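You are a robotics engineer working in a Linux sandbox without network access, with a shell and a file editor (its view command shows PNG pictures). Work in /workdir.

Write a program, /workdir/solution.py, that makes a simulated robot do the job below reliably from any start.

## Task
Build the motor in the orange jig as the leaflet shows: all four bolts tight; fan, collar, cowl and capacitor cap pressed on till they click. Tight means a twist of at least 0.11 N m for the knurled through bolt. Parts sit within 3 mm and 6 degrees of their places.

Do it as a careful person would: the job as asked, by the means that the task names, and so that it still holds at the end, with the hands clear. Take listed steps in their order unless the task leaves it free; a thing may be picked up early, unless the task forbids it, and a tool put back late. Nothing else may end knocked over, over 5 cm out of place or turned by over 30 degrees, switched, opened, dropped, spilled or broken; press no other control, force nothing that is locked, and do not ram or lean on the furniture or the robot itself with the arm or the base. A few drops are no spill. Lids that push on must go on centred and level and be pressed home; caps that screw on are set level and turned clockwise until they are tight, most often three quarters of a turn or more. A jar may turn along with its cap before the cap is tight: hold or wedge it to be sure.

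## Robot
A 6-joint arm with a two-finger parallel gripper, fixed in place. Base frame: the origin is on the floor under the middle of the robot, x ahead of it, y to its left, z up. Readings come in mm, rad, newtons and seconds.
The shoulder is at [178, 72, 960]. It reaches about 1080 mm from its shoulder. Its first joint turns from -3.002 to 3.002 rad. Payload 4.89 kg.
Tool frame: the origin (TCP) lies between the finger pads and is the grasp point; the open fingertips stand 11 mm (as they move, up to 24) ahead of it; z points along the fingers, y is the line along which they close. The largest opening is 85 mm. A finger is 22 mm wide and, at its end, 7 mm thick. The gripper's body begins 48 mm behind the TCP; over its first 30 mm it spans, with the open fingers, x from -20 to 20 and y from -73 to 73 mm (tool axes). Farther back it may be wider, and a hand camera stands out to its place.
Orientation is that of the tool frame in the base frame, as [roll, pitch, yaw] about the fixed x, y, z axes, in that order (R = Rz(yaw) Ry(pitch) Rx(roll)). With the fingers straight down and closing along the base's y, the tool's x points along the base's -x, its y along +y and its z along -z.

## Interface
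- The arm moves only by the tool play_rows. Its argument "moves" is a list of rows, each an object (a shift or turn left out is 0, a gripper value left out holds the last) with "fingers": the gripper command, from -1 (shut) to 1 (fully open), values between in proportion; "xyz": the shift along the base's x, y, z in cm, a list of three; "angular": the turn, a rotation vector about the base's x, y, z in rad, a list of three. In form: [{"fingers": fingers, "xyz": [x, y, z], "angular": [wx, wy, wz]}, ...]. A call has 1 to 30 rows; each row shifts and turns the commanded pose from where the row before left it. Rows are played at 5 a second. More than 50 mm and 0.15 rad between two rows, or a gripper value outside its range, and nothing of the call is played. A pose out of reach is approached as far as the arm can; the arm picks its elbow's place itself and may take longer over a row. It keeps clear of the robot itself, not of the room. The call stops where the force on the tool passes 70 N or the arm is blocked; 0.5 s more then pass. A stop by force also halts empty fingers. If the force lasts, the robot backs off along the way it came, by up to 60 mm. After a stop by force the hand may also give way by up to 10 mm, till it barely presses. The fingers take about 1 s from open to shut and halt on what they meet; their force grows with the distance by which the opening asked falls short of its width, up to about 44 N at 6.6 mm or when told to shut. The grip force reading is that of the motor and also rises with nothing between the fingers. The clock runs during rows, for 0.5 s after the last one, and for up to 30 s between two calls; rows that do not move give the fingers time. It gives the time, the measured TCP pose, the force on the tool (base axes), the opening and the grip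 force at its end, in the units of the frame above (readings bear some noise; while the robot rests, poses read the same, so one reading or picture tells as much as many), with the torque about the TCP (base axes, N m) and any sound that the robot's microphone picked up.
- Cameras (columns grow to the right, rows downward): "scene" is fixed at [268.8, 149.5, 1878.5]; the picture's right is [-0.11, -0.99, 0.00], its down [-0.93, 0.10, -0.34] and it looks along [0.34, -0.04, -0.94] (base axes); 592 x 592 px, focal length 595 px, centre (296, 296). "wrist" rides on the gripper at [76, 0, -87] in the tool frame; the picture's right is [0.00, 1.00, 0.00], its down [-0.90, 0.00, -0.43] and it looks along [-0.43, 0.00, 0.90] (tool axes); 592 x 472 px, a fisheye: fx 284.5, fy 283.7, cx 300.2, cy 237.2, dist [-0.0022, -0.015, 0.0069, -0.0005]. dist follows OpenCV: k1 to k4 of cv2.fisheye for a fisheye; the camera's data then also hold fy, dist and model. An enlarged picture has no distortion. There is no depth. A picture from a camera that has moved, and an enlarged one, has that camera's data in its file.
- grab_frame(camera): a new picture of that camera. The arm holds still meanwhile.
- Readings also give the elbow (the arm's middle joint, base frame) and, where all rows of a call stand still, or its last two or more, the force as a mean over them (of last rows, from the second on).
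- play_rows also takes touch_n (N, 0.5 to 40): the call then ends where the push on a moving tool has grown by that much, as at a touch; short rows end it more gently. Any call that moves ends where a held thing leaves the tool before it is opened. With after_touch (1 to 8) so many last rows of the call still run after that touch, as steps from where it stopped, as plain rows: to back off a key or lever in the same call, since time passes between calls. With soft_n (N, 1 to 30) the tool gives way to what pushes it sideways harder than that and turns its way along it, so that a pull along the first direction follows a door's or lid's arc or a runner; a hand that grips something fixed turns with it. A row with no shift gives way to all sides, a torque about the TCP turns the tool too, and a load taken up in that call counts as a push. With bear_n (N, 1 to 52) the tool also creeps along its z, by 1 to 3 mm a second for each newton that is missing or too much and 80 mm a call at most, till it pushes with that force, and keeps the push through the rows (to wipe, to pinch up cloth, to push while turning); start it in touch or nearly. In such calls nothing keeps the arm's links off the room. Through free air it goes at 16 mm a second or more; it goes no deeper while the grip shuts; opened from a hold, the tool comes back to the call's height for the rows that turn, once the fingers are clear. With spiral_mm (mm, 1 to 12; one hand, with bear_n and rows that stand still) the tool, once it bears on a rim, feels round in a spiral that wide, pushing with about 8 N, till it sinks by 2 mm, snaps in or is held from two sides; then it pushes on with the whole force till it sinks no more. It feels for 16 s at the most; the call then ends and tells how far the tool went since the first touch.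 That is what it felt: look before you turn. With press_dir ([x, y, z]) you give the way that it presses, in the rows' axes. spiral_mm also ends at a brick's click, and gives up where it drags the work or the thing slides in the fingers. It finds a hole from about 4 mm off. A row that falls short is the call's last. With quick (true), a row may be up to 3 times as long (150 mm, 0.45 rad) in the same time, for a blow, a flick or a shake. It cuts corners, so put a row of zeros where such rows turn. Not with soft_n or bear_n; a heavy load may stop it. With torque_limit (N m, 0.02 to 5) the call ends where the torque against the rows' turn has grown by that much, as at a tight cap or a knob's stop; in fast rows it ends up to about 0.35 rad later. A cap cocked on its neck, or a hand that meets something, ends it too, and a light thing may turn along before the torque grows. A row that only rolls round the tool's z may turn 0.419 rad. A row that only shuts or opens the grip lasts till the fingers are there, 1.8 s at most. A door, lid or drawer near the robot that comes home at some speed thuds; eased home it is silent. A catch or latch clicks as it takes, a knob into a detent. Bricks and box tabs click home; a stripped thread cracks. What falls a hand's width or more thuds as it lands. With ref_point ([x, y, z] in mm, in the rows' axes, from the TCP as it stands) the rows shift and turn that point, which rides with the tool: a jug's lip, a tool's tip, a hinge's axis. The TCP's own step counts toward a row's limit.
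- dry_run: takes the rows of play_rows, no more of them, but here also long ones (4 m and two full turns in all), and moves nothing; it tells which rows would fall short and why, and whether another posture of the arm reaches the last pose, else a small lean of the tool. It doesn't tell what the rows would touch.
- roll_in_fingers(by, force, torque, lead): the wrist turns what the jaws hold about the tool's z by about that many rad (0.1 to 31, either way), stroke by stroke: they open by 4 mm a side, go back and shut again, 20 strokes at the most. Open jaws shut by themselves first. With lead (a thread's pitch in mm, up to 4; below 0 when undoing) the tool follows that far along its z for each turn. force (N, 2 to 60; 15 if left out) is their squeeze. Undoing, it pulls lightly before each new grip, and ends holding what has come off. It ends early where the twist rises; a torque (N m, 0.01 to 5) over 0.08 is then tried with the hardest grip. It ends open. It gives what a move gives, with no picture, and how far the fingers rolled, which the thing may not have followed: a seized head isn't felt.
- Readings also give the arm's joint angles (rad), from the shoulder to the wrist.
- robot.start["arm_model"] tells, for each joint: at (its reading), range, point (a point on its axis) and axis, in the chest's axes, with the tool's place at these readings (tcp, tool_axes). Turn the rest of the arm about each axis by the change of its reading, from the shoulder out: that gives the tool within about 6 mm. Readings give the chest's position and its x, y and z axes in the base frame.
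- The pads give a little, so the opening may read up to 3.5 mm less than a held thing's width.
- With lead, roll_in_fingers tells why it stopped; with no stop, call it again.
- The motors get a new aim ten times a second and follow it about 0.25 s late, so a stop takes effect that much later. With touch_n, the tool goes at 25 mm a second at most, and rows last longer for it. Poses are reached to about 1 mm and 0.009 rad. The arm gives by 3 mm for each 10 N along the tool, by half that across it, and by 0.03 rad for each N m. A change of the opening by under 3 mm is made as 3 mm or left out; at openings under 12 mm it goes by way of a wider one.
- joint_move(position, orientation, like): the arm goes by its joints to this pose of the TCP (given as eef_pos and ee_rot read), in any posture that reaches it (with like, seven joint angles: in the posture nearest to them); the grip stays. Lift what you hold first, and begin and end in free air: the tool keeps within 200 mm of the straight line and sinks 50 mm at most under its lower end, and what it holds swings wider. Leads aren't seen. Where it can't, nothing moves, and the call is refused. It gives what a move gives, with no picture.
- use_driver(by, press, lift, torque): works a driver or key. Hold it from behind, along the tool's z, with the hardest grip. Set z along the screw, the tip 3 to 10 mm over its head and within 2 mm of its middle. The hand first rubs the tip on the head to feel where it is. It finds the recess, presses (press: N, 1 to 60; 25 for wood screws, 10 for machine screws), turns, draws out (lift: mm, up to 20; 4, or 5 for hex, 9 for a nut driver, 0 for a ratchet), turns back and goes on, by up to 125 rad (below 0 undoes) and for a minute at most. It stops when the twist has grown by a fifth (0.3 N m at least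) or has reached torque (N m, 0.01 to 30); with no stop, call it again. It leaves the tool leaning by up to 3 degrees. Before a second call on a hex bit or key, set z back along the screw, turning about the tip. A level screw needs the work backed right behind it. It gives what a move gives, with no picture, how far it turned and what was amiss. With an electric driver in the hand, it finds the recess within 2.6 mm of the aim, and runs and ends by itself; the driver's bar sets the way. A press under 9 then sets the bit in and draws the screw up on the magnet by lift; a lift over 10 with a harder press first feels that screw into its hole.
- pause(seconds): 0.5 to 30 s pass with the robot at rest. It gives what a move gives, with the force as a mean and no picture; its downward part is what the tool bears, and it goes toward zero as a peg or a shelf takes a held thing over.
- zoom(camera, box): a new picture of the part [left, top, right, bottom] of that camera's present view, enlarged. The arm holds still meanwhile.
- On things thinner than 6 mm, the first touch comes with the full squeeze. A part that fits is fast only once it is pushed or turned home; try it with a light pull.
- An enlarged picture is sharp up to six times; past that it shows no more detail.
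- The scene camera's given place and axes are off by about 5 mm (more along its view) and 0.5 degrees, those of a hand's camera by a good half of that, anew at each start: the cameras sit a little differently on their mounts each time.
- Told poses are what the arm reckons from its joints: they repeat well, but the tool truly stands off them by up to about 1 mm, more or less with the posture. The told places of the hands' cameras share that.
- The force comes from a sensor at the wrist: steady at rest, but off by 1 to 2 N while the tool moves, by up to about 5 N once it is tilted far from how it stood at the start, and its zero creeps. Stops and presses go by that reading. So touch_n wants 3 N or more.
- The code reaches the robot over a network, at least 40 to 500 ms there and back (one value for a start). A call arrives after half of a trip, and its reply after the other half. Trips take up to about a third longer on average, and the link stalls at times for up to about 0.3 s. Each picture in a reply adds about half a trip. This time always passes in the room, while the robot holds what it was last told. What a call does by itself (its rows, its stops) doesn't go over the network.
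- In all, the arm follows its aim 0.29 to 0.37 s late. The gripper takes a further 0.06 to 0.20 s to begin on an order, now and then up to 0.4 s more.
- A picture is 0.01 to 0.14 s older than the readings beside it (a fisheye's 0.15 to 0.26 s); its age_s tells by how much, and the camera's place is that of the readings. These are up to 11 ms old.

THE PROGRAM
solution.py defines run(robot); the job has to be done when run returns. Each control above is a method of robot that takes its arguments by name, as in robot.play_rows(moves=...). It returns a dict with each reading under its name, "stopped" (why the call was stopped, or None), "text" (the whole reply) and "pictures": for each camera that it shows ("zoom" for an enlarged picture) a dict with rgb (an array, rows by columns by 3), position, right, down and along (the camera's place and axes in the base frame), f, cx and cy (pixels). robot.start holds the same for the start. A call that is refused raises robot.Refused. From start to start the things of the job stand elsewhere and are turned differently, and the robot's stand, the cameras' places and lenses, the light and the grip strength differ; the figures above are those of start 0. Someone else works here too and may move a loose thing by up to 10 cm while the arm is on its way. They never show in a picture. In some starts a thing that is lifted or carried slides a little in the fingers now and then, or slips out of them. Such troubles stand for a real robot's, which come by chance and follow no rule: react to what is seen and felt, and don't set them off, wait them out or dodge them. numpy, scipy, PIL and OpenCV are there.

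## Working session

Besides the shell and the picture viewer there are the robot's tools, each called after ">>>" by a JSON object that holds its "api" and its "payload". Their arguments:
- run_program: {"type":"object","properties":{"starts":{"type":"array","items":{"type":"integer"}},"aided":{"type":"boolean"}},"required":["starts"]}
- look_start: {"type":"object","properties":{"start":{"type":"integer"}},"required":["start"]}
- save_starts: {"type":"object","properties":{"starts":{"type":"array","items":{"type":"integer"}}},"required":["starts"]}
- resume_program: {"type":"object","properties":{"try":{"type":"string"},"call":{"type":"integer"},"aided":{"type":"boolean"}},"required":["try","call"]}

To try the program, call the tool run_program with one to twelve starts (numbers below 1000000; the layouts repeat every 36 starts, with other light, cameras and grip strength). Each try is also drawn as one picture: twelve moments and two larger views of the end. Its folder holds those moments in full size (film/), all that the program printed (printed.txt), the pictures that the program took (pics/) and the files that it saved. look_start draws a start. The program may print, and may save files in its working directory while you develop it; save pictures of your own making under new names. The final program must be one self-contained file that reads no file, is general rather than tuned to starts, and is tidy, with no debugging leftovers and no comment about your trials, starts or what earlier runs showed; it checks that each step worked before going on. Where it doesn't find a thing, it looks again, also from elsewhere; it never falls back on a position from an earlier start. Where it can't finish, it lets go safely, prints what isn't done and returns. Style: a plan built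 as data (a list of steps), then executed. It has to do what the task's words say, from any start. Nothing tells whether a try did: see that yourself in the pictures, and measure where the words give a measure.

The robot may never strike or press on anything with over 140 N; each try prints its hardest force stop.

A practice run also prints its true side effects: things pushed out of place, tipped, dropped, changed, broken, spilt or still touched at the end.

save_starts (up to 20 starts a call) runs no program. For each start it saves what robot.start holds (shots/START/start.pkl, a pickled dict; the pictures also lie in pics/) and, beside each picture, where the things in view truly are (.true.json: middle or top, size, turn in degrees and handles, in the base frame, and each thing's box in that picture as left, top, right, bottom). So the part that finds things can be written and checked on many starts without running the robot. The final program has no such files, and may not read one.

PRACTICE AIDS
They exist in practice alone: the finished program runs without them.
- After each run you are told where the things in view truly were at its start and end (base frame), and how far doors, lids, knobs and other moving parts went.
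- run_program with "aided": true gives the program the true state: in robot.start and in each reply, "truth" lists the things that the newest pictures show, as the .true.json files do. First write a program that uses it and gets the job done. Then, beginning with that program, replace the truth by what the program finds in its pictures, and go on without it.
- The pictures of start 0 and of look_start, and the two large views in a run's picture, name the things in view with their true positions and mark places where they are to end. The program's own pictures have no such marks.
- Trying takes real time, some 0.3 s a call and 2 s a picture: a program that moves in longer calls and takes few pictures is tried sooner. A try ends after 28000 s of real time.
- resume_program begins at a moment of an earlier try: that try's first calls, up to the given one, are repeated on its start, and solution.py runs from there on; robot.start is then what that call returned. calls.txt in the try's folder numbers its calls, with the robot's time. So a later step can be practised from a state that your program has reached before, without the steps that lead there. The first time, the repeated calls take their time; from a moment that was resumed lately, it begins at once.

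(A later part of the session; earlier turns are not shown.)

```bash
cd /workdir; cat src/g_hands.py
```

```text
from f_eye import *  # dev

# ---------------------------------------------------------------- handling

# The pitches and offsets of grasps, the handiest first.
END_STYLES = [(0, 0), (0.25, 0), (-0.25, 0), (0, 4.5), (0, -4.5), (0.5, 0), (-0.5, 0), (0.25, 4), (-0.25, -4),
              (0.75, 0), (-0.75, 0)]
SIDE_STYLES = [(pitch, 0) for pitch in (0.785, 0.6, 0.95, 1.2, 1.5, -1.5, -1.2, -0.95, -0.7, 1.95, -1.95, 2.2, -2.2)]
ENDWISE_STYLES = [(QUARTER, aside) for aside in (0, 6, -6)]
PRESS_FORCES = (13, 21, 29, 37, 45, 52)
TURNS = np.arange(24) * np.pi / 12


def alike(shape, at):
    """The poses in which the shape looks as it does in this one."""
    return [at @ upright([0, 0, 0], yaw) for yaw in (np.arange(0, 6.28, shape.period) if shape.period else TURNS)]


def likeliest(misses):
    """Where to try for a hole next, after these places were tried in vain."""
    aims = grid(4, 0.33)
    odds = np.exp(-np.linalg.norm(aims, axis=1))
    for miss in misses:
        odds *= 1 - 0.9 * np.exp(-(np.linalg.norm(aims - miss, axis=1) / 1.2) ** 2)
    return aims[odds.argmax()]


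class Hands:
    """Takes, carries and sets down the things on the bench."""

    def __init__(self, arm, eye, bench):
        self.arm, self.eye, self.bench = arm, eye, bench
        self.held = self.grasp = self.in_hand = self.as_taken = self.home = self.gripped = None

    # -- moving

    def within_reach(self, tool):
        inward = -unit((tool[:3, 3] - self.arm.shoulder) * [1, 1, 0])
        return next((near for near in (shifted(tool, d * inward) for d in range(0, 300, 4)) if self.arm.reaches(near)), tool)

    def lowest(self, way, balls, gap):
        """For each pose of the way, the least height of the tool that leaves this gap."""
        swept, others = carried(balls, way), self.bench.others(self.held)
        low = gap - self.bench.headroom(swept)
        high = low + 384

        def free(lift):
            return self.bench.room(swept + lift[:, None, None] * [0, 0, 1, 0], others, gap) >= gap

        high = np.where(free(low), low, high)
        for _ in range(6):
            middle = (low + high) / 2
            clear = free(middle)
            low, high = np.where(clear, low, middle), np.where(clear, middle, high)
        return high + [step[2, 3] for step in way]

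    def balls(self, opening=None):
        """Balls that cover the hand, on its way to this opening, and what it holds."""
        openings = (self.arm.opening, opening or self.arm.opening)
        hull = apply(self.in_hand, self.held.shape.hull()) if self.held else np.zeros((0, 3))
        return np.vstack([hand_balls(max(openings), tip_ahead(min(openings))), np.c_[hull, np.zeros(len(hull))]])

    def travel(self, goal, opening=None):
        """Goes to the goal clear of everything. A part is carried low, and round things rather than over them."""
        arm, balls = self.arm, self.balls(opening)
        across = (goal[:3, 3] - arm.place) * [1, 1, 0]
        swing = np.linalg.norm(turn_vector(goal[:3, :3] @ arm.tool[:3, :3].T))
        straight = arm.way(goal, int(max(np.linalg.norm(across) / 18, 6 * swing, 2)))
        if self.held is None:
            route = self.lifted(straight, balls, 20, 0, max(arm.place[2], goal[2, 3]))
        else:
            bulges = np.linalg.norm(across) * np.array([0, 0.15, -0.15, 0.3, -0.3, 0.5, -0.5])
            route = min((self.carry_route(straight, balls, bulge * unit(np.cross(UP, across))) for bulge in bulges),
                        key=lambda option: option[0])[1]
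        arm.follow([route[:1], route[1:], [goal]], step=25 if self.held else 45, opening=opening)

    def lifted(self, way, balls, gap, steepness, heights):
        """The way, raised from these heights to leave the gap, and drawn in where it would be out of reach."""
        route, apart = way, np.abs(np.subtract.outer(*[np.arange(len(way))] * 2))
        for _ in range(2):
            least = self.lowest(route, balls, gap)
            heights = np.maximum(heights, (least - steepness * np.maximum(apart - 1, 0)).max(1))
            raised = [shifted(step, (height - step[2, 3]) * UP) for step, height in zip(way, heights)]
            route = [self.within_reach(step) for step in raised]
            if np.allclose(route, raised):
                break
        return route

    def carry_route(self, straight, balls, bulge):
        """The way, bent sideways by the bulge and following the heights of the things below: (cost, poses)."""
        way = [shifted(step, np.sin(s) * bulge) for step, s in zip(straight, np.linspace(0, np.pi, len(straight)))]
        route = self.lifted(way, balls, 14, 45, self.bench.table)
        places = np.array([step[:3, 3] for step in route])
        astray = np.linalg.norm((places - np.array(way)[:, :3, 3])[:, :2], axis=1) + 50 * ~self.bench.spans(places, 50)
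        lengths = np.linalg.norm(np.gradient(places[:, :2], axis=0), axis=1)
        return (lengths * (self.bench.headroom(carried(balls, route)) + 20 + 10 * astray)).sum(), route

    def rise(self, by):
        self.arm.follow([[self.within_reach(shifted(self.arm.tool, by * UP))]], step=15)

    def draw_out(self):
        """Draws the hand back, or else aside, as far as it takes to get from under what overhangs it; returns that shift."""
        tool, balls, others = self.arm.tool, self.balls(), self.bench.others(self.held)

        def gap(shift):
            far = np.linalg.norm(shift)
            way = [shifted(tool, min(gone, far) * unit(shift) + max(gone - far, 0) * UP) for gone in range(6, 160, 6)]
            return self.bench.room(carried(balls, way), others, 2.5).min() - 0.02 * far

        best = max((-far * unit(tool[:3, 2] * [1, 1, steep]) for far in (0, 12, 25, 40, 60) for steep in (1, 0.25)), key=gap)
        if gap(best) < 0.7:
            aside = max((far * (level(bearing) + 0.3 * UP) for far in (8, 16, 30, 50) for bearing in TURNS[::2]), key=gap)
            best = aside if gap(aside) > gap(best) + 0.7 else best
        if best.any():
            self.note("drawn out", best, gap(0 * best), gap(best))  # dev
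            self.arm.follow([[shifted(tool, best)]], step=10)
        return best

    # -- looking

    def look_at(self, thing, margin):
        reach = max(thing.shape.radius, thing.shape.height / 2)
        return self.eye.look(thing.middle, reach + margin, self.bench.screens(thing, self.held))

    def locate(self, thing, span, propped=FLAT):
        """Measures afresh where a resting thing is; tells whether it was found within the span."""
        view, shape = self.look_at(thing, span + 6), thing.shape
        at, share = fit_near([view], shape, thing.at, span)
        if propped and share < 0.8:
            raised = search([view], shape, [shifted(thing.at, z * UP) for z in range(-2, 16, 2)], span, keep=3)
            other, better = best_fit([view], shape, raised, PROPPED)
            if better > max(share + 0.1, 0.62):
                at, share = other, better
        self.seen("locate", view, thing, at, share)  # dev
        thing.astray = share < 0.47 - SHINY * shape.slender * (1 + thing.lying)
        if not thing.astray:
            thing.at = at
        return not thing.astray

    def in_sight(self, thing):
        """Whether most of the thing can be seen from where the camera is."""
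        eye, points = (self.arm.tool @ self.eye.mount)[:3, 3], thing.shape.edges[:, :3]
        screens = [(self.arm.tool, finger_solids(self.arm.opening)), *self.bench.screens(thing)]
        return screened(screens, apply(thing.at, points), eye).mean() < 0.4

    def check_hold(self, doubtful=False):
        """Measures afresh how the part sits in the fingers, in which it may have slid or turned. A picture tells
        little of how far off a slender part is, so short of doubt that is taken to slide downward only."""
        thing, tool, shape = self.held, self.arm.tool, self.held.shape
        if abs(self.arm.opening - self.gripped) > 2.5:
            raise Trouble(f"the {thing.kind} has slipped in the fingers")
        earlier, thing.at = thing.at, tool @ self.in_hand
        view, axes = self.look_at(thing, 12), tool[:3, :3]
        at, share = fit([view], shape, thing.at, (0.3, 0.6, 0.15, 0.003, 0.002, 0.01), axes, (5, 3, 2))
        if share < 0.8:
            pads, best = apply(tool, [0, 0, tip_ahead(self.gripped) - 5]), share + 0.12
            lever = np.linalg.norm(apply(at, shape.edges[:, :3]) - pads, axis=1).max()
            guesses = [nudged(at, np.array([0, 0, 0, 0, tilt, 0]), pads, axes)
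                       for tilt in np.linspace(-0.2, 0.2, 2 * int(0.13 * lever) + 3)]
            guesses += [nudged(at, np.array([0, 0, 0, tilt, 0, 0]), pads, axes)
                        for tilt in (-0.04, -0.02, 0.02, 0.04) if not shape.slender]
            guesses += [at @ upright([0, 0, 0], twist) for twist in np.arange(-12, 13) * 0.03 if shape.period]
            wary = shape.slender and not doubtful and share > 0.3
            if wary:
                ways, play = unit(UP + thing.at[:3, :3] @ earlier[2, :3])[None], 0.5
            else:
                ways, play = axes[:, [0, 2]].T, 2.0
            for guess in search([view], shape, guesses, 10, ways, keep=4):
                slid, better = fit([view], shape, guess, play * np.array([1, 1, 1, 0.008, 0.02, 0.02]), axes)
                self.seen("hold-loose", view, thing, slid, better)  # dev
                risen = (apply(slid @ inverse(tool @ self.as_taken), pads) - pads)[2]
                worth = better - (2.5 if wary else 0.5) * lean_of(inverse(thing.at) @ slid) - 0.08 * max(risen - 0.5, 0)
                if worth > best:
                    at, share, best = slid, better, worth
        self.seen("hold", view, thing, at, share)  # dev
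        if share < min(0.25, 0.5 * view.edges_of(shape, at)[2]):
            raise Trouble(f"the {thing.kind} is not seen in the fingers")
        thing.at, self.in_hand = at, inverse(tool) @ at
        return view

    def drift(self, view, mark):
        """The shift by which a fixed thing seems off its place in this picture, from the arm's present posture."""
        view.screens = view.screens[:1] + self.bench.screens(mark)
        at, share = fit([view], mark.shape, mark.at, (1, 1, 0.2, 0.002, 0.002, 0.005), reaches=(6, 3, 2))
        self.seen("mark", view, mark, at, share)  # dev
        enough = np.clip(1.2 * view.edges_of(mark.shape, at)[2], 0.15, 0.5)
        return at @ inverse(mark.at) if share > enough else np.eye(4)

    # -- choosing a grasp

    def needs_pinch(self, thing):
        """A thin part that lies flat can only be nipped by the pads' corners."""
        return thing.shape.height < 3 and not self.bench.on_rest(thing)

    def grasps(self, thing, pitch, aside):
        if pitch == QUARTER:
            return [endwise_grasp(azimuth, grip, aside, roll) for grip in FACE_GRIPS[thing.kind] for azimuth in TURNS
                    for roll in (QUARTER, -QUARTER)]
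        if thing.lying:
            return [Grasp(azimuth, pitch, *grip) for grip in SIDE_GRIPS[thing.kind] for azimuth in TURNS]
        width, height = END_GRIPS[thing.kind]
        if self.needs_pinch(thing):
            return [Grasp(azimuth, pitch, width, HEADROOM + 0.3, aside=3.5 * np.sign(pitch) * np.cos(pitch))
                    for azimuth in TURNS if abs(pitch) > 0.4]
        return [Grasp(azimuth, pitch, width, height, aside=aside) for azimuth in (TURNS[::12] if thing.kind == "stator" else TURNS)]

    def merit(self, grasp, at, others):
        """How good the grasp is with the part at this pose; below zero if it won't do."""
        tool = at @ grasp.hand
        if tilt_of(tool) > 1.2 or not self.arm.reaches(shifted(tool, 15 * UP)):
            return -1.0
        balls = carried(grasp.balls, [backed(tool, back) for back in (0, 15, 40, 80, 115)])
        gap = self.bench.room(balls, others, 6).min()
        shut = self.bench.room(carried(grasp.pads, [tool]), others, 1).min()
        if gap < 0.7 or shut < 0 or self.bench.headroom(balls).min() < HEADROOM:
            return -1.0
        return gap + 9 - 3 * tilt_of(tool) - 0.2 * abs(grasp.aside) - 0.6 * abs(self.arm.roll(tool))

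    def choose_grasp(self, thing, seats, release, others=None, suits=lambda grasp: True):
        """The best grasp that has room both where the part is and `release` over one of the seats, with that seat."""
        others, best = self.bench.others(thing) if others is None else others, (-np.inf, None, None)
        for style in SIDE_STYLES + ENDWISE_STYLES if thing.lying else END_STYLES:
            options = [(self.merit(grasp, thing.at, others), grasp) for grasp in self.grasps(thing, *style) if suits(grasp)]
            options = [(here - grasp.drawback - 5 * thing.in_vain.count(grasp.style), grasp)
                       for here, grasp in options if here > 0]
            for here, grasp in sorted(options, key=lambda option: -option[0])[:5 if thing.shape.period else 2]:
                there = [self.merit(grasp, shifted(seat, release * UP), others) for seat in seats]
                if max(there) > 0 and here + max(there) > best[0]:
                    best = here + max(there), grasp, seats[np.argmax(there)]
            if best[0] > 24:
                break
        return best[1:]

    # -- taking and putting

    def standoff(self, thing, grasp):
        """How far back along its axis the tool is clear of the part."""
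        tool = thing.at @ grasp.hand
        top = apply(thing.at, thing.shape.hull())[:, 2].max()
        return (top - carried(grasp.balls, [tool])[0, :, 2].min() + 8) / -tool[2, 2]

    def straddle(self, thing, grasp):
        """Brings the open fingers down on both sides of the part."""
        arm, back = self.arm, min(self.standoff(thing, grasp), 70)
        self.travel(self.within_reach(backed(thing.at @ grasp.hand, back + 45)), grasp.opening)
        if not self.locate(thing, 10):
            raise Trouble(f"the {thing.kind} is not where it was")
        arm.move(self.within_reach(backed(thing.at @ grasp.hand, back)), step=25)
        if self.in_sight(thing) and not self.locate(thing, 3):
            raise Trouble(f"the {thing.kind} is not where it was")
        tool = thing.at @ grasp.hand
        snug = grasp.opening - grasp.width < 3
        for aside in (0, 0.6, -0.6, 0, 1.2, -1.2) if snug else (0, 0):
            start = shifted(backed(tool, back), aside * tool[:3, 1])
            arm.trim(start, 0.35 if snug else 0.7)
            touched = arm.feel((tool[2, 3] - arm.place[2]) / tool[2, 2] * tool[:3, 2], 7, 5)
            if not touched or arm.place[2] < tool[2, 3] + 2:
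                return
            arm.move(start, step=10)
        thing.astray = True
        raise Trouble(f"the fingers met something beside the {thing.kind}")

    def take(self, thing, grasp):
        arm = self.arm
        self.straddle(thing, grasp)
        pinch = self.needs_pinch(thing)
        if pinch:
            arm.feel(-4 * UP, 3, 1)
            arm.set_opening(grasp.width + 2)
        arm.set_opening(grasp.width - 2 if pinch else 0)
        miss = inverse(arm.tool) @ thing.at @ grasp.hand
        if pinch:
            arm.shift(6 * UP, 3)
            arm.set_opening(0)
        if abs(arm.opening - grasp.width + 1) > 3:
            arm.set_opening(grasp.opening)
            thing.astray = True
            raise Trouble(f"the fingers missed the {thing.kind}")
        self.held, self.grasp, self.home, self.gripped, arm.loaded = thing, grasp, thing.at, arm.opening, True
        self.in_hand = pose(miss[:3, 3] * [1, 0, 1], turn(turn_vector(miss[:3, :3]) * [0, 1, 0])) @ inverse(grasp.hand)
        self.as_taken = self.in_hand
        if not thing.socket:
            self.home = shifted(self.home, self.draw_out() * [1, 1, 0])
        self.rise(thing.socket + 14)
        self.check_hold()

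    def over(self, seat, height):
        """The tool pose that holds the part this high over its seat."""
        return shifted(seat, height * UP) @ inverse(self.in_hand)

    def above(self, seat):
        """How high the held part is over its seat."""
        return (self.arm.tool @ self.in_hand)[2, 3] - seat[2, 3]

    def lower(self, seat, entry, release, mark=None):
        """Carries the part over its seat and lowers it to `release` or less, feeling for the way in below `entry`.
        `mark` is a thing that the seat belongs to and that is to be seen from there."""
        arm, misses = self.arm, []
        self.travel(self.over(seat, entry + 14))
        view = self.check_hold()
        if mark:
            seat = self.drift(view, mark) @ seat
        for attempt in range(14):
            start = shifted(self.over(seat, entry + 6), likeliest(misses))
            arm.move(start, step=12)
            arm.trim(start)
            arm.feel(-(entry + 8.5) * UP, 8 if self.grasp.width > 39 else 6, 3)
            self.note("lowered", self.above(seat), (arm.tool @ self.in_hand - seat)[:2, 3], arm.force)  # dev
            if self.above(seat) > release and attempt % 3 == 0:
                self.check_hold(doubtful=attempt > 3)
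            if self.above(seat) <= release:
                return
            misses.append((arm.tool @ self.in_hand - seat)[:3, 3] * [1, 1, 0])
            arm.shift((entry + 6 - self.above(seat)) * UP, 10)
        self.held.in_vain.append(self.grasp.style)
        raise Trouble(f"the {self.held.kind} does not go in")

    def release(self):
        self.held, self.arm.loaded = None, False
        self.arm.set_opening(self.grasp.opening)

    def let_go(self, seat):
        thing = self.held
        self.release()
        thing.at = seat
        self.arm.follow([[self.within_reach(backed(self.arm.tool, min(self.standoff(thing, self.grasp), 70) + 25))]], step=15)

    def press(self, thing, seat):
        """Pushes on the part's top with the fingertips, harder and harder, until it clicks."""
        arm, others, clicks = self.arm, self.bench.others(thing), self.arm.clicks
        grasp = max((Grasp(azimuth, 0, 11, thing.shape.height, play=0) for azimuth in TURNS),
                    key=lambda grasp: self.merit(grasp, seat, others))
        if self.merit(grasp, seat, others) < 0:
            raise Trouble(f"there is no room to press the {thing.kind}")
        start = backed(seat @ grasp.hand, 18)
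        self.travel(start, grasp.opening)
        arm.trim(start)
        arm.feel(-21 * UP, 5, 3)
        self.note("touched", arm.place[2] - start[2, 3] + 18)  # dev
        for force in PRESS_FORCES:
            if arm.clicks > clicks or arm.place[2] > start[2, 3] - 10:
                break
            arm.play([row()] * 4, bear_n=force)
            self.note("pressed", force, arm.place[2] - start[2, 3] + 18, arm.force)  # dev
        arm.shift(20 * UP, 10)
        self.rise(25)

    def put_back(self):
        """Sets the held part down where it came from; failing that, on an open place, by feel alone."""
        arm, thing = self.arm, self.held
        self.rise(20)
        try:
            self.lower(self.home, thing.socket + 30, max(thing.socket - 15, 0) or 45)
        except Dropped:
            raise
        except Trouble:
            at = arm.tool @ self.in_hand
            lowest = apply(at, thing.shape.hull())[:, 2].min()
            spot = self.bench.open_spots(thing, arm.shoulder)[0]
            self.travel(shifted(arm.tool, spot - [at[0, 3], at[1, 3], lowest - 50]))
            arm.feel(-70 * UP, 6, 4)
        self.let_go(arm.tool @ self.in_hand)

    def withdraw(self):
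        """After a trouble: puts back what is still held, and lifts the hand clear."""
        arm, thing = self.arm, self.held
        if thing:
            arm.rest(1.0)
            thing.at, thing.astray = arm.tool @ self.in_hand, True
            if arm.opening > max(self.gripped - 6, self.gripped / 2):
                self.put_back()
            else:
                self.release()
        self.draw_out()
        self.rise(max(self.bench.table + 200 - arm.place[2], 30))
```

```bash
cd /workdir; cat src/i_job.py
```

```text
from h_scout import *  # dev

# ---------------------------------------------------------------- the plan


@dataclass
class Step:
    """action: the method of Job that does it. A part's seat lies at `offset`, turned by `yaw`, in the frame of the
    step named by `on`. It can first meet something `entry` over its seat, and may be let go `release` over it."""
    action: str
    name: str
    kind: str = ""
    on: str = ""
    offset: tuple = (0, 0, 0)
    entry: float = 0.0
    release: float = 2.0
    yaw: float = 0.0
    mark: str = ""


PLAN = [
    Step("measure", "jig"),
    Step("survey", "parts"),
    Step("clear", "room in the jig"),
    Step("place", "front shield", "front shield", "jig", (0, 0, 34), entry=7),
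    Step("place", "front bearing", "bearing", "front shield", (0, 0, 13), entry=5, release=3.5),
    Step("place", "stator", "stator", "front shield", (0, 0, 8), entry=8, yaw=-QUARTER),
    Step("stand", "rotor upright in the rack", "rotor"),
    Step("place", "rotor", "rotor", "front shield", (0, 0, -27), entry=56, release=20, mark="stator"),
    Step("place", "sleeve", "sleeve", "rotor", (0, 0, 88), entry=70, release=22),
    Step("place", "rear bearing", "bearing", "rotor", (0, 0, 107), entry=51, release=6),
    Step("place", "washer", "washer", "rotor", (0, 0, 116), entry=42, release=6),
    Step("place", "rear shield", "rear shield", "stator", (0, 0, 68), entry=55),
    *(Step("place", f"bolt {k + 1}", "bolt", "rear shield", (*hole, -69.2), entry=78, release=20, mark="rear shield")
      for k, hole in enumerate(BOLT_HOLES)),
    *(Step("tighten", f"bolt {k} tight", on=f"bolt {k}") for k in (1, 3, 2, 4)),
    Step("press", "fan", "fan", "rear shield", (0, 0, 22.8), entry=32, release=5),
    Step("press", "collar", "collar", "rear shield", (0, 0, 45), entry=11, release=5),
    Step("press", "cowl", "cowl", "rear shield", (0, 0, 2.8), entry=52, release=6, mark="rear shield"),
    Step("place", "capacitor", "capacitor", "stator", (*CUP, 9), entry=25, release=8),
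    Step("press", "capacitor cap", "cap", "capacitor", (0, 0, 48), entry=8, release=3.5),
    Step("leave", "hands clear"),
]
TRIES = 7
# A bolt: the grip that clears the shaft, the twist (N m), the thread's pitch and its length (rad).
BOLT_GRIP, BOLT_TWIST, BOLT_PITCH, BOLT_THREAD = (14.8, 87), 0.18, 0.8, 8 * np.pi


class Job:
    """Carries out the steps of the plan; each can be tried again after a trouble."""

    def __init__(self, robot):
        self.arm = Arm(robot)
        self.eye = Eye(self.arm)
        self.bench = self.hands = self.scout = self.seat = None
        self.parts = {}
        self.troubles = (Trouble, robot.Refused, ArithmeticError, LookupError, TypeError, ValueError, cv2.error)

    def do(self, step):
        """Tries the step until it has worked; returns whether it did."""
        self.seat = None
        for attempt in range(TRIES):
            try:
                if attempt:
                    self.recover(step)
                getattr(self, step.action)(step)
                return True
            except self.troubles as trouble:
                print(f"{step.name}: {trouble}")
        return False

    def recover(self, step):
        if self.hands:
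            self.hands.withdraw()
            for thing in [thing for thing in self.bench.things if thing.astray]:
                self.scout.find_again(thing, self.seat if thing is self.parts.get(step.name) else None)

    def give_up(self):
        """Puts down what is held and lifts the hand clear, as far as that can be done."""
        for _ in range(3 if self.hands else 0):
            try:
                return self.hands.withdraw()
            except self.troubles as trouble:
                print(f"letting go: {trouble}")

    # -- getting ready

    def measure(self, step):
        self.bench = Bench(find_jig(self.arm, self.eye))
        self.hands = Hands(self.arm, self.eye, self.bench)
        self.scout = Scout(self.hands)
        self.scout.measure_jig()
        self.parts[step.name] = self.bench.one("jig")

    def survey(self, step):
        self.scout.survey()

    def clear(self, step):
        """Moves the parts that lie where the motor is to stand, or that it would leave no room to take."""
        bench, rotor = self.bench, self.bench.one("rotor")
        if np.abs(apply(inverse(bench.frame) @ rotor.at, rotor.shape.hull())[:, :2]).max(1).min() < 75:
            self.stand(step)
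        motor = {"jig": bench.one("jig")}
        for later in (later for later in PLAN if later.kind):
            fixed = [thing for thing in bench.things if not thing.loose or thing.socket] + list(motor.values())
            for thing in (thing for thing in bench.all(later.kind) if not thing.socket):
                nearer = shifted(thing.at, 4 * unit((bench.frame[:3, 3] - thing.middle) * [1, 1, 0]))
                if not self.hands.choose_grasp(thing, [nearer], 1.0, fixed)[0]:
                    self.set_aside(thing, self.make_room)
            if later.on:
                motor[later.name] = Thing(later.kind, motor[later.on].at @ upright(later.offset, later.yaw))

    def stand(self, step):
        """Stands the rotor in the rack's hole, long end up, where it can be taken from above."""
        hands, rotor, rack = self.hands, self.bench.one("rotor"), self.bench.one("rack")
        if not rotor.lying:
            return
        self.scout.go_and_see(rack.at[:3, 3], 230, yaw_of(self.bench.frame))
        hands.locate(rack, 4)
        rack.astray, self.parts[step.name] = False, rotor
        seats = alike(rotor.shape, rack.at @ pose([0, 0, RACK_FLOOR]))
        self.bring(rotor, seats, ROTOR_SOCKET, 25, lambda grasp: grasp.width > 40 and 0 < grasp.pitch < 1, rack)
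        hands.let_go(self.seat)
        if not hands.locate(rotor, 3):
            raise Trouble("the rotor does not stand in the rack")
        rotor.socket = ROTOR_SOCKET

    # -- moving parts

    def open_places(self, thing):
        """Poses on free parts of the table, from which the part is easy to take."""
        spots = self.bench.open_spots(thing, self.arm.shoulder)
        if thing.lying:
            return [on_its_side(thing.shape, spot, np.arctan2(*(spot - self.arm.shoulder)[1::-1]) + turned)
                    for spot in spots for turned in np.r_[TURNS[5:10], -TURNS[5:10]]]
        return [upright(spot, yaw) for spot in spots for yaw in TURNS]

    def set_aside(self, thing, choose):
        """Moves a part to an open place, with a grasp from `choose`; returns whether there was one."""
        grasp, place = choose(thing, self.open_places(thing), 1.0)
        if grasp:
            self.hands.note("aside", thing.kind, grasp.pitch, grasp.width)  # dev
            self.hands.take(thing, grasp)
            self.hands.lower(place, 0.0, 6.0)
            self.hands.let_go(place)
            thing.socket = 0.0
            if not self.hands.locate(thing, 10):
                raise Trouble(f"the {thing.kind} did not stay where it was put")
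        return bool(grasp)

    def make_room(self, thing, seats, release, suits=lambda grasp: True):
        """Chooses a grasp and a seat, and first sets aside the loose parts that would be in the way."""
        hands, bench, ends = self.hands, self.bench, np.array([thing.middle, seats[0][:3, 3]])
        away = {other: np.linalg.norm(ends - other.middle, axis=1).min()
                for other in bench.others(thing) if other.loose and not other.socket}
        near = sorted((other for other in away if away[other] < 220), key=away.get)
        for cleared in [[]] + [[other] for other in near[:5]] + [near]:
            grasp, seat = hands.choose_grasp(thing, seats, release, bench.others(thing, *cleared), suits)
            if grasp and not cleared:
                return grasp, seat
            if grasp and all(self.set_aside(other, hands.choose_grasp) for other in cleared
                             if min(hands.merit(grasp, at, [other]) for at in (thing.at, shifted(seat, release * UP))) < 0):
                return hands.choose_grasp(thing, seats, release, bench.others(thing), suits)
        return None, None

    def bring(self, thing, seats, entry, release, suits=lambda grasp: True, mark=None):
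        """Takes the part and lowers it onto one of the seats, by way of an open place if no grasp suits both."""
        grasp, seat = self.make_room(thing, seats, release, suits)
        if not grasp and not thing.socket and self.set_aside(thing, self.make_room):
            grasp, seat = self.make_room(thing, seats, release, suits)
        if not grasp:
            thing.astray = not thing.socket
            raise Trouble(f"there is no room to take the {thing.kind}")
        self.seat = seat
        self.hands.note("grasp", thing.kind, grasp.pitch, grasp.aside, grasp.width)  # dev
        self.hands.take(thing, grasp)
        self.hands.lower(seat, entry, release, mark)

    # -- assembling

    def part_and_seats(self, step):
        if step.name not in self.parts:
            free = [thing for thing in self.bench.all(step.kind) if thing.loose]
            self.parts[step.name] = min(free, key=lambda thing: np.linalg.norm(thing.middle - self.bench.frame[:3, 3]))
        thing = self.parts[step.name]
        return thing, alike(thing.shape, self.parts[step.on].at @ upright(step.offset, step.yaw))

    @staticmethod
    def sits(thing, seat, proud=0.0):
        """Whether the part was last seen on this seat, or no more than `proud` over it."""
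        x, y, z = (thing.at - seat)[:3, 3]
        turned = wrap(yaw_of(thing.at) - yaw_of(seat), thing.shape.period) if thing.shape.period else 0.0
        slack = 3.0 if thing.shape.slender else 1.6
        level_enough = lean_of(thing.at) < min(0.07, 2 / thing.shape.radius)
        return np.hypot(x, y) < 2.4 and -slack < z < slack + proud and level_enough and abs(turned) < 0.07

    def accept(self, thing, seat):
        """Checks that the part sits on its seat, and notes where exactly."""
        if not self.sits(thing, seat):
            self.hands.note("askew", (thing.at - seat)[:3, 3], lean_of(thing.at))  # dev
            raise Trouble(f"the {thing.kind} does not sit right")
        yaw = yaw_of(seat) + (wrap(yaw_of(thing.at) - yaw_of(seat), thing.shape.period) if thing.shape.period else 0.0)
        thing.at, thing.loose = upright(np.r_[thing.middle[:2], seat[2, 3]], yaw), False

    def put_on(self, thing, seats, step):
        self.bring(thing, seats, step.entry, step.release, mark=self.parts.get(step.mark))
        felt_home = abs(self.hands.above(self.seat)) < 2.2
        self.hands.let_go(self.seat)
        thing.socket = step.entry
        if not (felt_home and self.hands.locate(thing, 3) or self.hands.locate(thing, 3, PROPPED)):
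            raise Trouble(f"the {thing.kind} is not on its seat")

    def place(self, step):
        thing, seats = self.part_and_seats(step)
        if thing.kind == "rotor":
            self.stand(step)
        if not self.sits(thing, seats[0]):
            self.put_on(thing, seats, step)
        self.accept(thing, seats[0])

    def tighten(self, step):
        """Rolls the bolt's head between the fingers until its thread is used up and the twist is reached."""
        arm, hands, bolt = self.arm, self.hands, self.parts[step.on]
        bolt.at = upright(bolt.at[:3, 3], np.arctan2(*(bolt.middle - arm.shoulder)[1::-1]))
        hands.straddle(bolt, Grasp(0.0, 0.0, *BOLT_GRIP))
        for _ in range(4):
            reply = arm.note(arm.robot.roll_in_fingers(by=31, force=15, torque=BOLT_TWIST, lead=BOLT_PITCH))
            turned = min(reply.get("fingers rolled", 0.0), BOLT_THREAD - bolt.turned)
            bolt.at, bolt.turned = shifted(bolt.at, -BOLT_PITCH * turned / (2 * np.pi) * UP), bolt.turned + turned
            if reply["stopped"]:
                break
        hands.rise(40)
        if "torque asked" not in (reply["stopped"] or ""):
            raise Trouble("the bolt does not come tight")
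        if bolt.turned < 0.75 * BOLT_THREAD:
            raise Trouble("the bolt binds before its head is down")

    def press(self, step):
        """Puts the part on, and presses it until it has clicked."""
        arm, hands = self.arm, self.hands
        thing, seats = self.part_and_seats(step)
        clicks = sum(earlier.action == "press" for earlier in PLAN[:PLAN.index(step) + 1])
        if arm.clicks < clicks:
            self.put_on(thing, seats, step)
            if not self.sits(thing, seats[0], step.release):
                raise Trouble(f"the {thing.kind} does not sit right")
        if arm.clicks < clicks:
            hands.press(thing, self.seat)
        if arm.clicks < clicks:
            raise Trouble(f"the {thing.kind} does not click")
        thing.at = self.seat  # dev
        hands.locate(thing, 3, PROPPED)  # dev
        hands.note("FINAL", (thing.at - self.seat)[:3, 3])  # dev
        thing.at, thing.loose, thing.astray = self.seat, False, False

    def leave(self, step):
        self.hands.rise(80)


def run(robot):
    job = Job(robot)
    for done, step in enumerate(PLAN):
        print_step(job, step)  # dev
        if not job.do(step):
            job.give_up()
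            print("Not done: " + ", ".join(step.name for step in PLAN[done:]))
            return
    print("The motor is built.")
```

```bash
cd /workdir; cat src/h_scout.py src/f_eye.py; grep -l "leant" runs/*/log.txt runs/*/printed.txt runs/*/calls.txt 2>/dev/null
```

```text
from g_hands import *  # dev

# ---------------------------------------------------------------- looking for things

SOUGHT = ["rack", "rear shield", "front shield", "stator", "cowl", "fan", "capacitor", "rotor", "bearing", "bearing",
          "washer", "sleeve", "cap", "collar"]
TWINS = {"front shield": "rear shield", "rear shield": "front shield"}
STATIONS = [(150, -135), (150, 135), (150, 400), (-90, 400), (-90, 135), (-90, -135), (-90, -400), (150, -400)]
# Each further round of looking comes from another side and asks less of a match.
ROUNDS = [(0.0, 0.66), (0.9, 0.58), (-0.9, 0.5), (2.2, 0.47)]
CERTAIN = 0.79
# Heading, slant and tilt of the views of the jig from which the camera's mount is measured.
MOUNT_VIEWS = [(0, 0.3, 0), (1.5, 0.3, 0), (-1.5, 0.3, 0), (0, 0.75, 0.45), (0, -0.15, -0.45), (0, -0.05, 0), (1, 0.7, 0.4)]


def find_jig(arm, eye):
    """The jig's rough pose, with x away from the robot."""
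    start, scene = arm.tool, arm.robot.start["pictures"]["scene"]
    levels = (start[2, 3] - 450, start[2, 3] - 100)
    for swing in (0, 0.7, -0.7, 1.4, -1.4):
        if swing:
            arm.move(shifted(upright([0, 0, 0], swing) @ start, 100 * UP))
            scene = arm.robot.grab_frame(camera="scene")["pictures"]["scene"]
        at, share = jig_in(View(scene, told_pose(scene)), levels)
        if share < 0.7:
            at, share = jig_in(eye.look(apply(arm.tool @ eye.mount, [0, 0, 300]), 600), levels)
        if share > 0.6:
            bearing = np.arctan2(*(at[:3, 3] - arm.shoulder)[1::-1])
            return upright(at[:3, 3], bearing + wrap(yaw_of(at) - bearing, QUARTER))
    raise Trouble("the jig is not to be seen")


class Scout:
    """Finds out where the things on the bench are."""

    def __init__(self, hands):
        self.hands, self.arm, self.eye, self.bench = hands, hands.arm, hands.eye, hands.bench

    def go_and_see(self, point, height, heading):
        """Moves the camera this high over the table, to where it sees the point as steeply as the arm allows."""
        point = np.array([point[0], point[1], self.bench.table])
        outward = np.arctan2(*(point - self.arm.shoulder)[1::-1])
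        tools = [self.eye.viewpoint(point, height, outward + share * wrap(heading - outward), slant, tilt)
                 for slant, tilt in ((0.2, 0), (0.35, 0), (0.45, 0.15), (0.6, 0.3), (0.75, 0.45), (0.9, 0.6))
                 for share in (1, 0.5)]
        balls = hand_balls(FULL_OPENING, tip_ahead(FULL_OPENING))
        free = [tool for tool in tools if self.arm.reaches(tool) and self.hands.lowest([tool], balls, 20)[0] <= tool[2, 3]]
        if free or height > 450:
            self.hands.travel(free[0] if free else self.hands.within_reach(tools[-1]), FULL_OPENING)
        else:
            self.go_and_see(point, height + 60, heading)

    def measure_jig(self):
        """Finds the jig exactly, and with it the table's height and the true mount of the camera."""
        bench, jig = self.bench, self.bench.one("jig")
        self.go_and_see(jig.middle, 390, yaw_of(jig.at))
        at, share = jig_in(self.eye.look(jig.middle, 160), (bench.table - 70, bench.table + 70))
        if share < 0.4:
            raise Trouble("the jig is not where it seemed to be")
        at = upright(at[:3, 3], yaw_of(jig.at) + wrap(yaw_of(at) - yaw_of(jig.at), QUARTER))
        middle, views = apply(at, [0, 0, 20]), []
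        for heading, slant, tilt in MOUNT_VIEWS:
            tool = self.eye.viewpoint(middle, 260 * np.cos(slant), yaw_of(at) + heading, slant, tilt)
            self.hands.travel(self.hands.within_reach(tool))
            views.append(self.eye.look(middle, 100))
        fix, at, share = calibrate(views, jig.shape, at)
        self.hands.note("calibrated", fix[:3, 3], at[:3, 3], share)  # dev
        if share < 0.6:
            raise Trouble("the views of the jig do not agree")
        self.eye.mount = self.eye.mount @ fix
        jig.at, bench.frame, bench.table = at, at, at[2, 3]

    def candidates(self, view, thing, lost_at):
        """Poses in which the thing may be in this picture, the likeliest first. Near where it was lost, it may also
        rest on others."""
        shape, bench, found = thing.shape, self.bench, []
        feet = () if lost_at is None else bench.ledges(lost_at)
        postures = [False, True] if thing.astray and shape.toppled else [shape.slender]
        for foot in {0, *feet, REST_HEIGHT * (thing.kind == "washer")}:
            for lying in postures:
                colours = shape.toppled[3] if lying else shape.colours
                size, top = max(outer for _, _, outer, _ in colours), colours[0][0] * UP
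                apart = thing.astray and not foot
                spots = view.spots(colours, bench.table + foot, np.clip(size / 18, 1, 3), 25, apart)
                free = [place for score, place in spots if score > (0.15 if apart else 0.3) and bench.spans(place)
                        and view.shows(place[None] + top, 12)[0] and bench.gap(place + top) > 1
                        and (foot not in feet or bench.gap(place) < 3)]
                for place in free[:2 if thing.kind == "rotor" else 4]:
                    at, share = examine(view, shape, place, lying)
                    found.append((likeness(view, shape, at, share) - 0.15 * (foot in feet), at))
        if feet and shape.radius > 30 and all(worth < 0.6 for worth, _ in found):
            levels = bench.table + np.arange(15, max(feet) + 61, 25)
            near = [place for _, place in view.spots(shape.colours[:1] + shape.colours[-1:], levels.mean(), 3, 25)
                    if np.linalg.norm((place - lost_at)[:2]) < 130]
            found += [tumbled(view, shape, place + shape.colours[0][0] * UP, levels)[::-1] for place in near[:2]]
        return [at for worth, at in sorted(found, key=lambda item: -item[0])[:3] if worth > 0.3]

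    def recognise(self, wide, thing, lost_at, sure):
        """Looks closely at the thing's candidates. Returns how well the best one matches, its pose and its
        picture; these two are None if there is none that matches better than `sure`."""
        shape, best = thing.shape, (sure, None, None)
        for thing.at in self.candidates(wide, thing, lost_at):
            close = self.hands.look_at(thing, 30 if thing.kind == "washer" else 12)
            at, share = fit_near([close], shape, thing.at, 3)
            worth = likeness(close, shape, at, share)
            if 0.2 < worth < CERTAIN and (thing.lying or thing.astray):
                other, share = prop_up([close], shape, at, self.bench.table)
                if likeness(close, shape, other, share) > worth + 0.08:
                    at, worth = other, likeness(close, shape, other, share) - 0.04
            if thing.kind in TWINS and fit_near([close], SHAPES[TWINS[thing.kind]], at, 4)[1] > worth:
                continue
            self.hands.seen("scan", close, thing, at, worth)  # dev
            if worth > best[0] and close.edges_of(shape, at)[2] > 0.5 and self.bench.admits(shape, at):
                best = worth, at, close
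            if best[0] > CERTAIN:
                break
        return best

    def scan(self, point, height, heading, sought, sure, lost_at=None):
        """Looks round the point for the sought things, and moves those it recognises to the bench."""
        bench, unsure = self.bench, {}
        self.go_and_see(point, height, heading)
        wide = self.eye.look(np.array([point[0], point[1], bench.table]), 0.72 * height)
        for thing in list(sought):
            wide.screens = wide.screens[:1] + bench.screens()
            worth, at, close = self.recognise(wide, thing, lost_at, sure)
            if close:
                sought.remove(thing)
                self.enter(thing, at, close)
                flat = lean_of(at) < 0.01 and (at[2, 3] < bench.table + 1 or bench.on_rest(thing))
                if thing.kind == "stator" or thing.loose and not (flat and worth > CERTAIN):
                    unsure[thing] = max(sure - 0.12, 0.4) if flat else 0.4
        for thing, enough in unsure.items():
            if self.size_up(thing) < enough:
                thing.astray = True
                bench.things.remove(thing)
                sought.append(thing)
        return wide

    def enter(self, thing, at, view):
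        """Puts a thing that was found on the bench, with what belongs to it."""
        bench = self.bench
        thing.at, thing.astray, thing.socket, thing.loose = at, False, 0.0, thing.kind != "rack"
        bench.things.append(thing)
        if thing.kind == "rack":
            for slot in RACK_SLOTS:
                bench.add("bolt", at @ pose([*slot, RACK_FLOOR]), True, BOLT_SOCKET)
        if thing.kind == "washer" and abs(at[2, 3] - bench.table - REST_HEIGHT) < 3:
            bench.things = bench.others(*bench.all("rest"))
            view.screens = view.screens[:1] + bench.screens()
            rest, share = examine(view, SHAPES["rest"], np.r_[at[:2, 3], bench.table], False)
            self.hands.seen("rest", view, Thing("rest", rest), rest, share)  # dev
            bench.add("rest", rest, False)

    def size_up(self, thing):
        """Measures a thing from several sides, since it may rest on others or be the other way round.
        Returns how well it matches."""
        shape, table = thing.shape, self.bench.table
        views, bearing = [], np.arctan2(*(thing.middle - self.arm.shoulder)[1::-1])
        for turned in (0.0, 1.1, -1.1):
            self.go_and_see(thing.middle - 35 * level(bearing + turned), thing.middle[2] - table + 205, bearing + turned)
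            views.append(self.hands.look_at(thing, 20))
        at, share = thing.at, 0.0
        for first in range(3):
            if share < 0.52:
                at, share = max((at, share), prop_up(views[first:] + views[:first], shape, at, table), key=lambda item: item[1])
        flat = laid_flat(shape, at, table + REST_HEIGHT * self.bench.on_rest(thing))
        settled, its_share = best_fit(views, shape, [flat], FLAT)
        unsupported = not self.bench.holds_up(thing, at)
        if its_share > share - 0.03 - 0.12 * unsupported or np.linalg.norm(apply(at, shape.hull()) - apply(flat, shape.hull()), axis=1).max() < 3:
            at, share = settled, its_share
        for view in views: self.hands.seen("size", view, thing, at, share)  # dev
        thing.at = at
        return min(share + SHINY * shape.slender, np.mean([likeness(view, shape, at, share) for view in views]))

    def sweep(self, sought):
        """Goes over the whole table until the sought things and the leaflet are found."""
        bench, views = self.bench, []
        for turned, sure in ROUNDS:
            for station in STATIONS:
                if not sought and bench.all("leaflet"):
                    return
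                view = self.scan(apply(bench.frame, [*station, 0]), 390, yaw_of(bench.frame) + turned, sought, sure)
                views = views[-1:] + [view]
                if len(views) > 1 and not bench.all("leaflet"):
                    leaflet = leaflet_in(views, bench.frame)
                    if leaflet is not None:
                        bench.add("leaflet", leaflet, False)
            for thing in sought:
                thing.astray = thing.kind != "rack"
        if sought:
            raise Trouble("not to be seen: " + ", ".join(thing.kind for thing in sought))

    def survey(self):
        self.bench.things = self.bench.all("jig")
        self.sweep([Thing(kind, None) for kind in SOUGHT])

    def find_again(self, thing, seat=None):
        """Looks for a part that is astray: on its seat, round where it was last known, then everywhere."""
        bench, last, middle = self.bench, thing.at, thing.middle
        bearing = np.arctan2(*(middle - self.arm.shoulder)[1::-1])
        for expected in (seat, self.hands.home if thing.socket else None):
            if expected is not None and np.linalg.norm((expected - last)[:2, 3]) < 70:
                thing.at = expected
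                self.go_and_see(thing.middle, thing.middle[2] - bench.table + 260, bearing)
                if self.hands.locate(thing, 4, PROPPED):
                    return
        bench.things.remove(thing)
        sought = [thing]
        try:
            for turned, sure in ROUNDS[:3]:
                if sought:
                    self.scan(middle, 350, bearing + turned, sought, sure, middle)
            self.sweep(sought)
        finally:
            if sought:
                thing.at = last
                bench.things.append(thing)
from e_finder import *  # dev

# ---------------------------------------------------------------- the hand's camera


class Eye:
    """Takes enlarged pictures with the wrist camera."""

    def __init__(self, arm):
        self.arm = arm
        picture = arm.robot.start["pictures"]["wrist"]
        self.mount = inverse(arm.tool) @ told_pose(picture)
        self.f, self.centre = picture["f"], np.array([picture["cx"], picture["cy"]])
        self.size = np.array(picture["rgb"].shape[1::-1])

    def look(self, point, radius, screens=()):
        """A picture of what lies within the radius of this point."""
        camera = self.arm.tool @ self.mount
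        x, y, z = apply(inverse(camera), point)
        middle = self.centre + self.f * np.arctan2(np.hypot(x, y), z) * unit(np.array([x, y]))
        half = np.clip(self.f * np.arctan(radius / np.linalg.norm([x, y, z])), 40, self.size[1] / 2 - 1)
        middle = np.clip(middle, half, self.size - half)
        reply = self.arm.robot.zoom(camera="wrist", box=[int(v) for v in (*(middle - half), *(middle + half))])
        fingers = (self.arm.tool, finger_solids(self.arm.opening))
        return View(reply["pictures"]["zoom"], camera, [fingers, *screens])

    def viewpoint(self, point, height, heading, slant, tilt):
        """The tool pose from which the camera, this high above the point, sees it at this heading and slant."""
        axes = hand_axes(heading, tilt)
        camera = point + height * (UP - np.tan(slant) * level(heading))
        return pose(camera - axes @ self.mount[:3, 3], axes)
runs/042_start180/log.txt
runs/043_start218/log.txt
```

```bash
cd /workdir; grep -n "leant" runs/042_start180/log.txt runs/043_start218/log.txt | cut -c1-400; echo; grep -rl "leant" runs --include=*.txt | head; ls runs | tail -30; ls runs/043_start218 | head -30
```

```text
runs/042_start180/log.txt:377:      #325 586s play_ {'touch_n': 7} [753.3  76.3 775.6] F [0.3, 1.9, -1.1] w 23.7 {'the forearm leant on something, up to 51 N': '', 'hardest press of base, trunk or arm so far': '51 N'} 
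runs/042_start180/log.txt:378:      #326 588s play_  [752.   74.8 779. ] F [0.4, 3.6, 22.9] w 0.0 {'the forearm leant on something, up to 56 N': '', 'hardest press of base, trunk or arm so far': '56 N'} 
runs/043_start218/log.txt:451:      #372 680s play_ {'touch_n': 7} [494.  622.9 779.6] F [-2.3, 1.8, 2.0] w 24.0 {'the forearm leant on something, up to 53 N': '', 'hardest press of base, trunk or arm so far': '53 N'} 
runs/043_start218/log.txt:452:      #373 682s play_  [493.8 622.8 779.5] F [-1.7, 2.0, 3.9] w 0.0 {'the forearm leant on something, up to 53 N': '', 'hardest press of base, trunk or arm so far': '53 N'} 
runs/043_start218/log.txt:453:      #374 683s play_  [494.9 623.1 781.2] F [-2.4, 1.8, 1.6] w 24.0 {'the forearm leant on something, up to 61 N': '', 'hardest press of base, trunk or arm so far': '61 N'} 
runs/043_start218/log.txt:455:      #375 686s play_  [494.9 618.1 927.6] F [-2.3, 2.2, 1.1] w 24.0 {'the forearm leant on something, up to 61 N': '', 'hardest press of base, trunk or arm so far': '61 N'} 
runs/043_start218/log.txt:477:      #397 763s play_ {'touch_n': 7} [493.5 623.1 781.5] F [-2.5, 2.1, 1.7] w 24.0 {'the forearm leant on something, up to 61 N': '', 'hardest press of base, trunk or arm so far': '61 N'} 
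runs/043_start218/log.txt:478:      #398 764s play_  [493.1 622.  780.5] F [-2.1, 2.1, 2.2] w 0.0 {'the forearm leant on something, up to 61 N': '', 'hardest press of base, trunk or arm so far': '61 N'} 
runs/043_start218/log.txt:479:      #399 766s play_  [494.1 623.3 782.1] F [-2.0, 1.9, 2.2] w 24.0 {'the forearm leant on something, up to 63 N': '', 'hardest press of base, trunk or arm so far': '63 N'} 
runs/043_start218/log.txt:482:      #400 769s play_  [494.1 618.5 928.8] F [-1.9, 1.9, 1.9] w 24.0 {'the forearm leant on something, up to 62 N': '', 'hardest press of base, trunk or arm so far': '63 N'} 

runs/042_start180/log.txt
runs/043_start218/log.txt
041_start147
041_start149
041_start151
041_start152
041_start154
041_start155
041_start158
041_start160
041_start162
041_start163
042_start180
042_start182
042_start184
042_start185
042_start187
042_start189
042_start191
042_start195
042_start198
042_start199
043_start216
043_start217
043_start218
043_start219
043_start220
043_start221
043_start223
043_start224
043_start226
043_start228
calls.txt
film
film.png
j
log.txt
o_019_scan_rack_75.jpg
o_023_scan_stator_32.jpg
o_025_scan_fan_47.jpg
o_029_scan_rotor_73.jpg
o_030_scan_bearing_6.jpg
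o_031_scan_bearing_23.jpg
o_032_scan_washer_6.jpg
o_033_scan_washer_20.jpg
o_034_scan_cap_23.jpg
o_035_scan_collar_20.jpg
o_041_size_stator_23.jpg
o_041_size_stator_6.jpg
o_041_size_stator_67.jpg
o_044_scan_rear_shield_67.jpg
o_053_scan_cowl_23.jpg
o_057_scan_front_shield_61.jpg
o_069_scan_sleeve_8.jpg
o_072_scan_capacitor_11.jpg
o_073_scan_rotor_8.jpg
o_075_rest_rest_58.jpg
o_075_scan_washer_58.jpg
o_081_size_rotor_11.jpg
o_081_size_rotor_5.jpg
o_081_size_rotor_52.jpg
o_083_locate_front_shield_20.jpg
```

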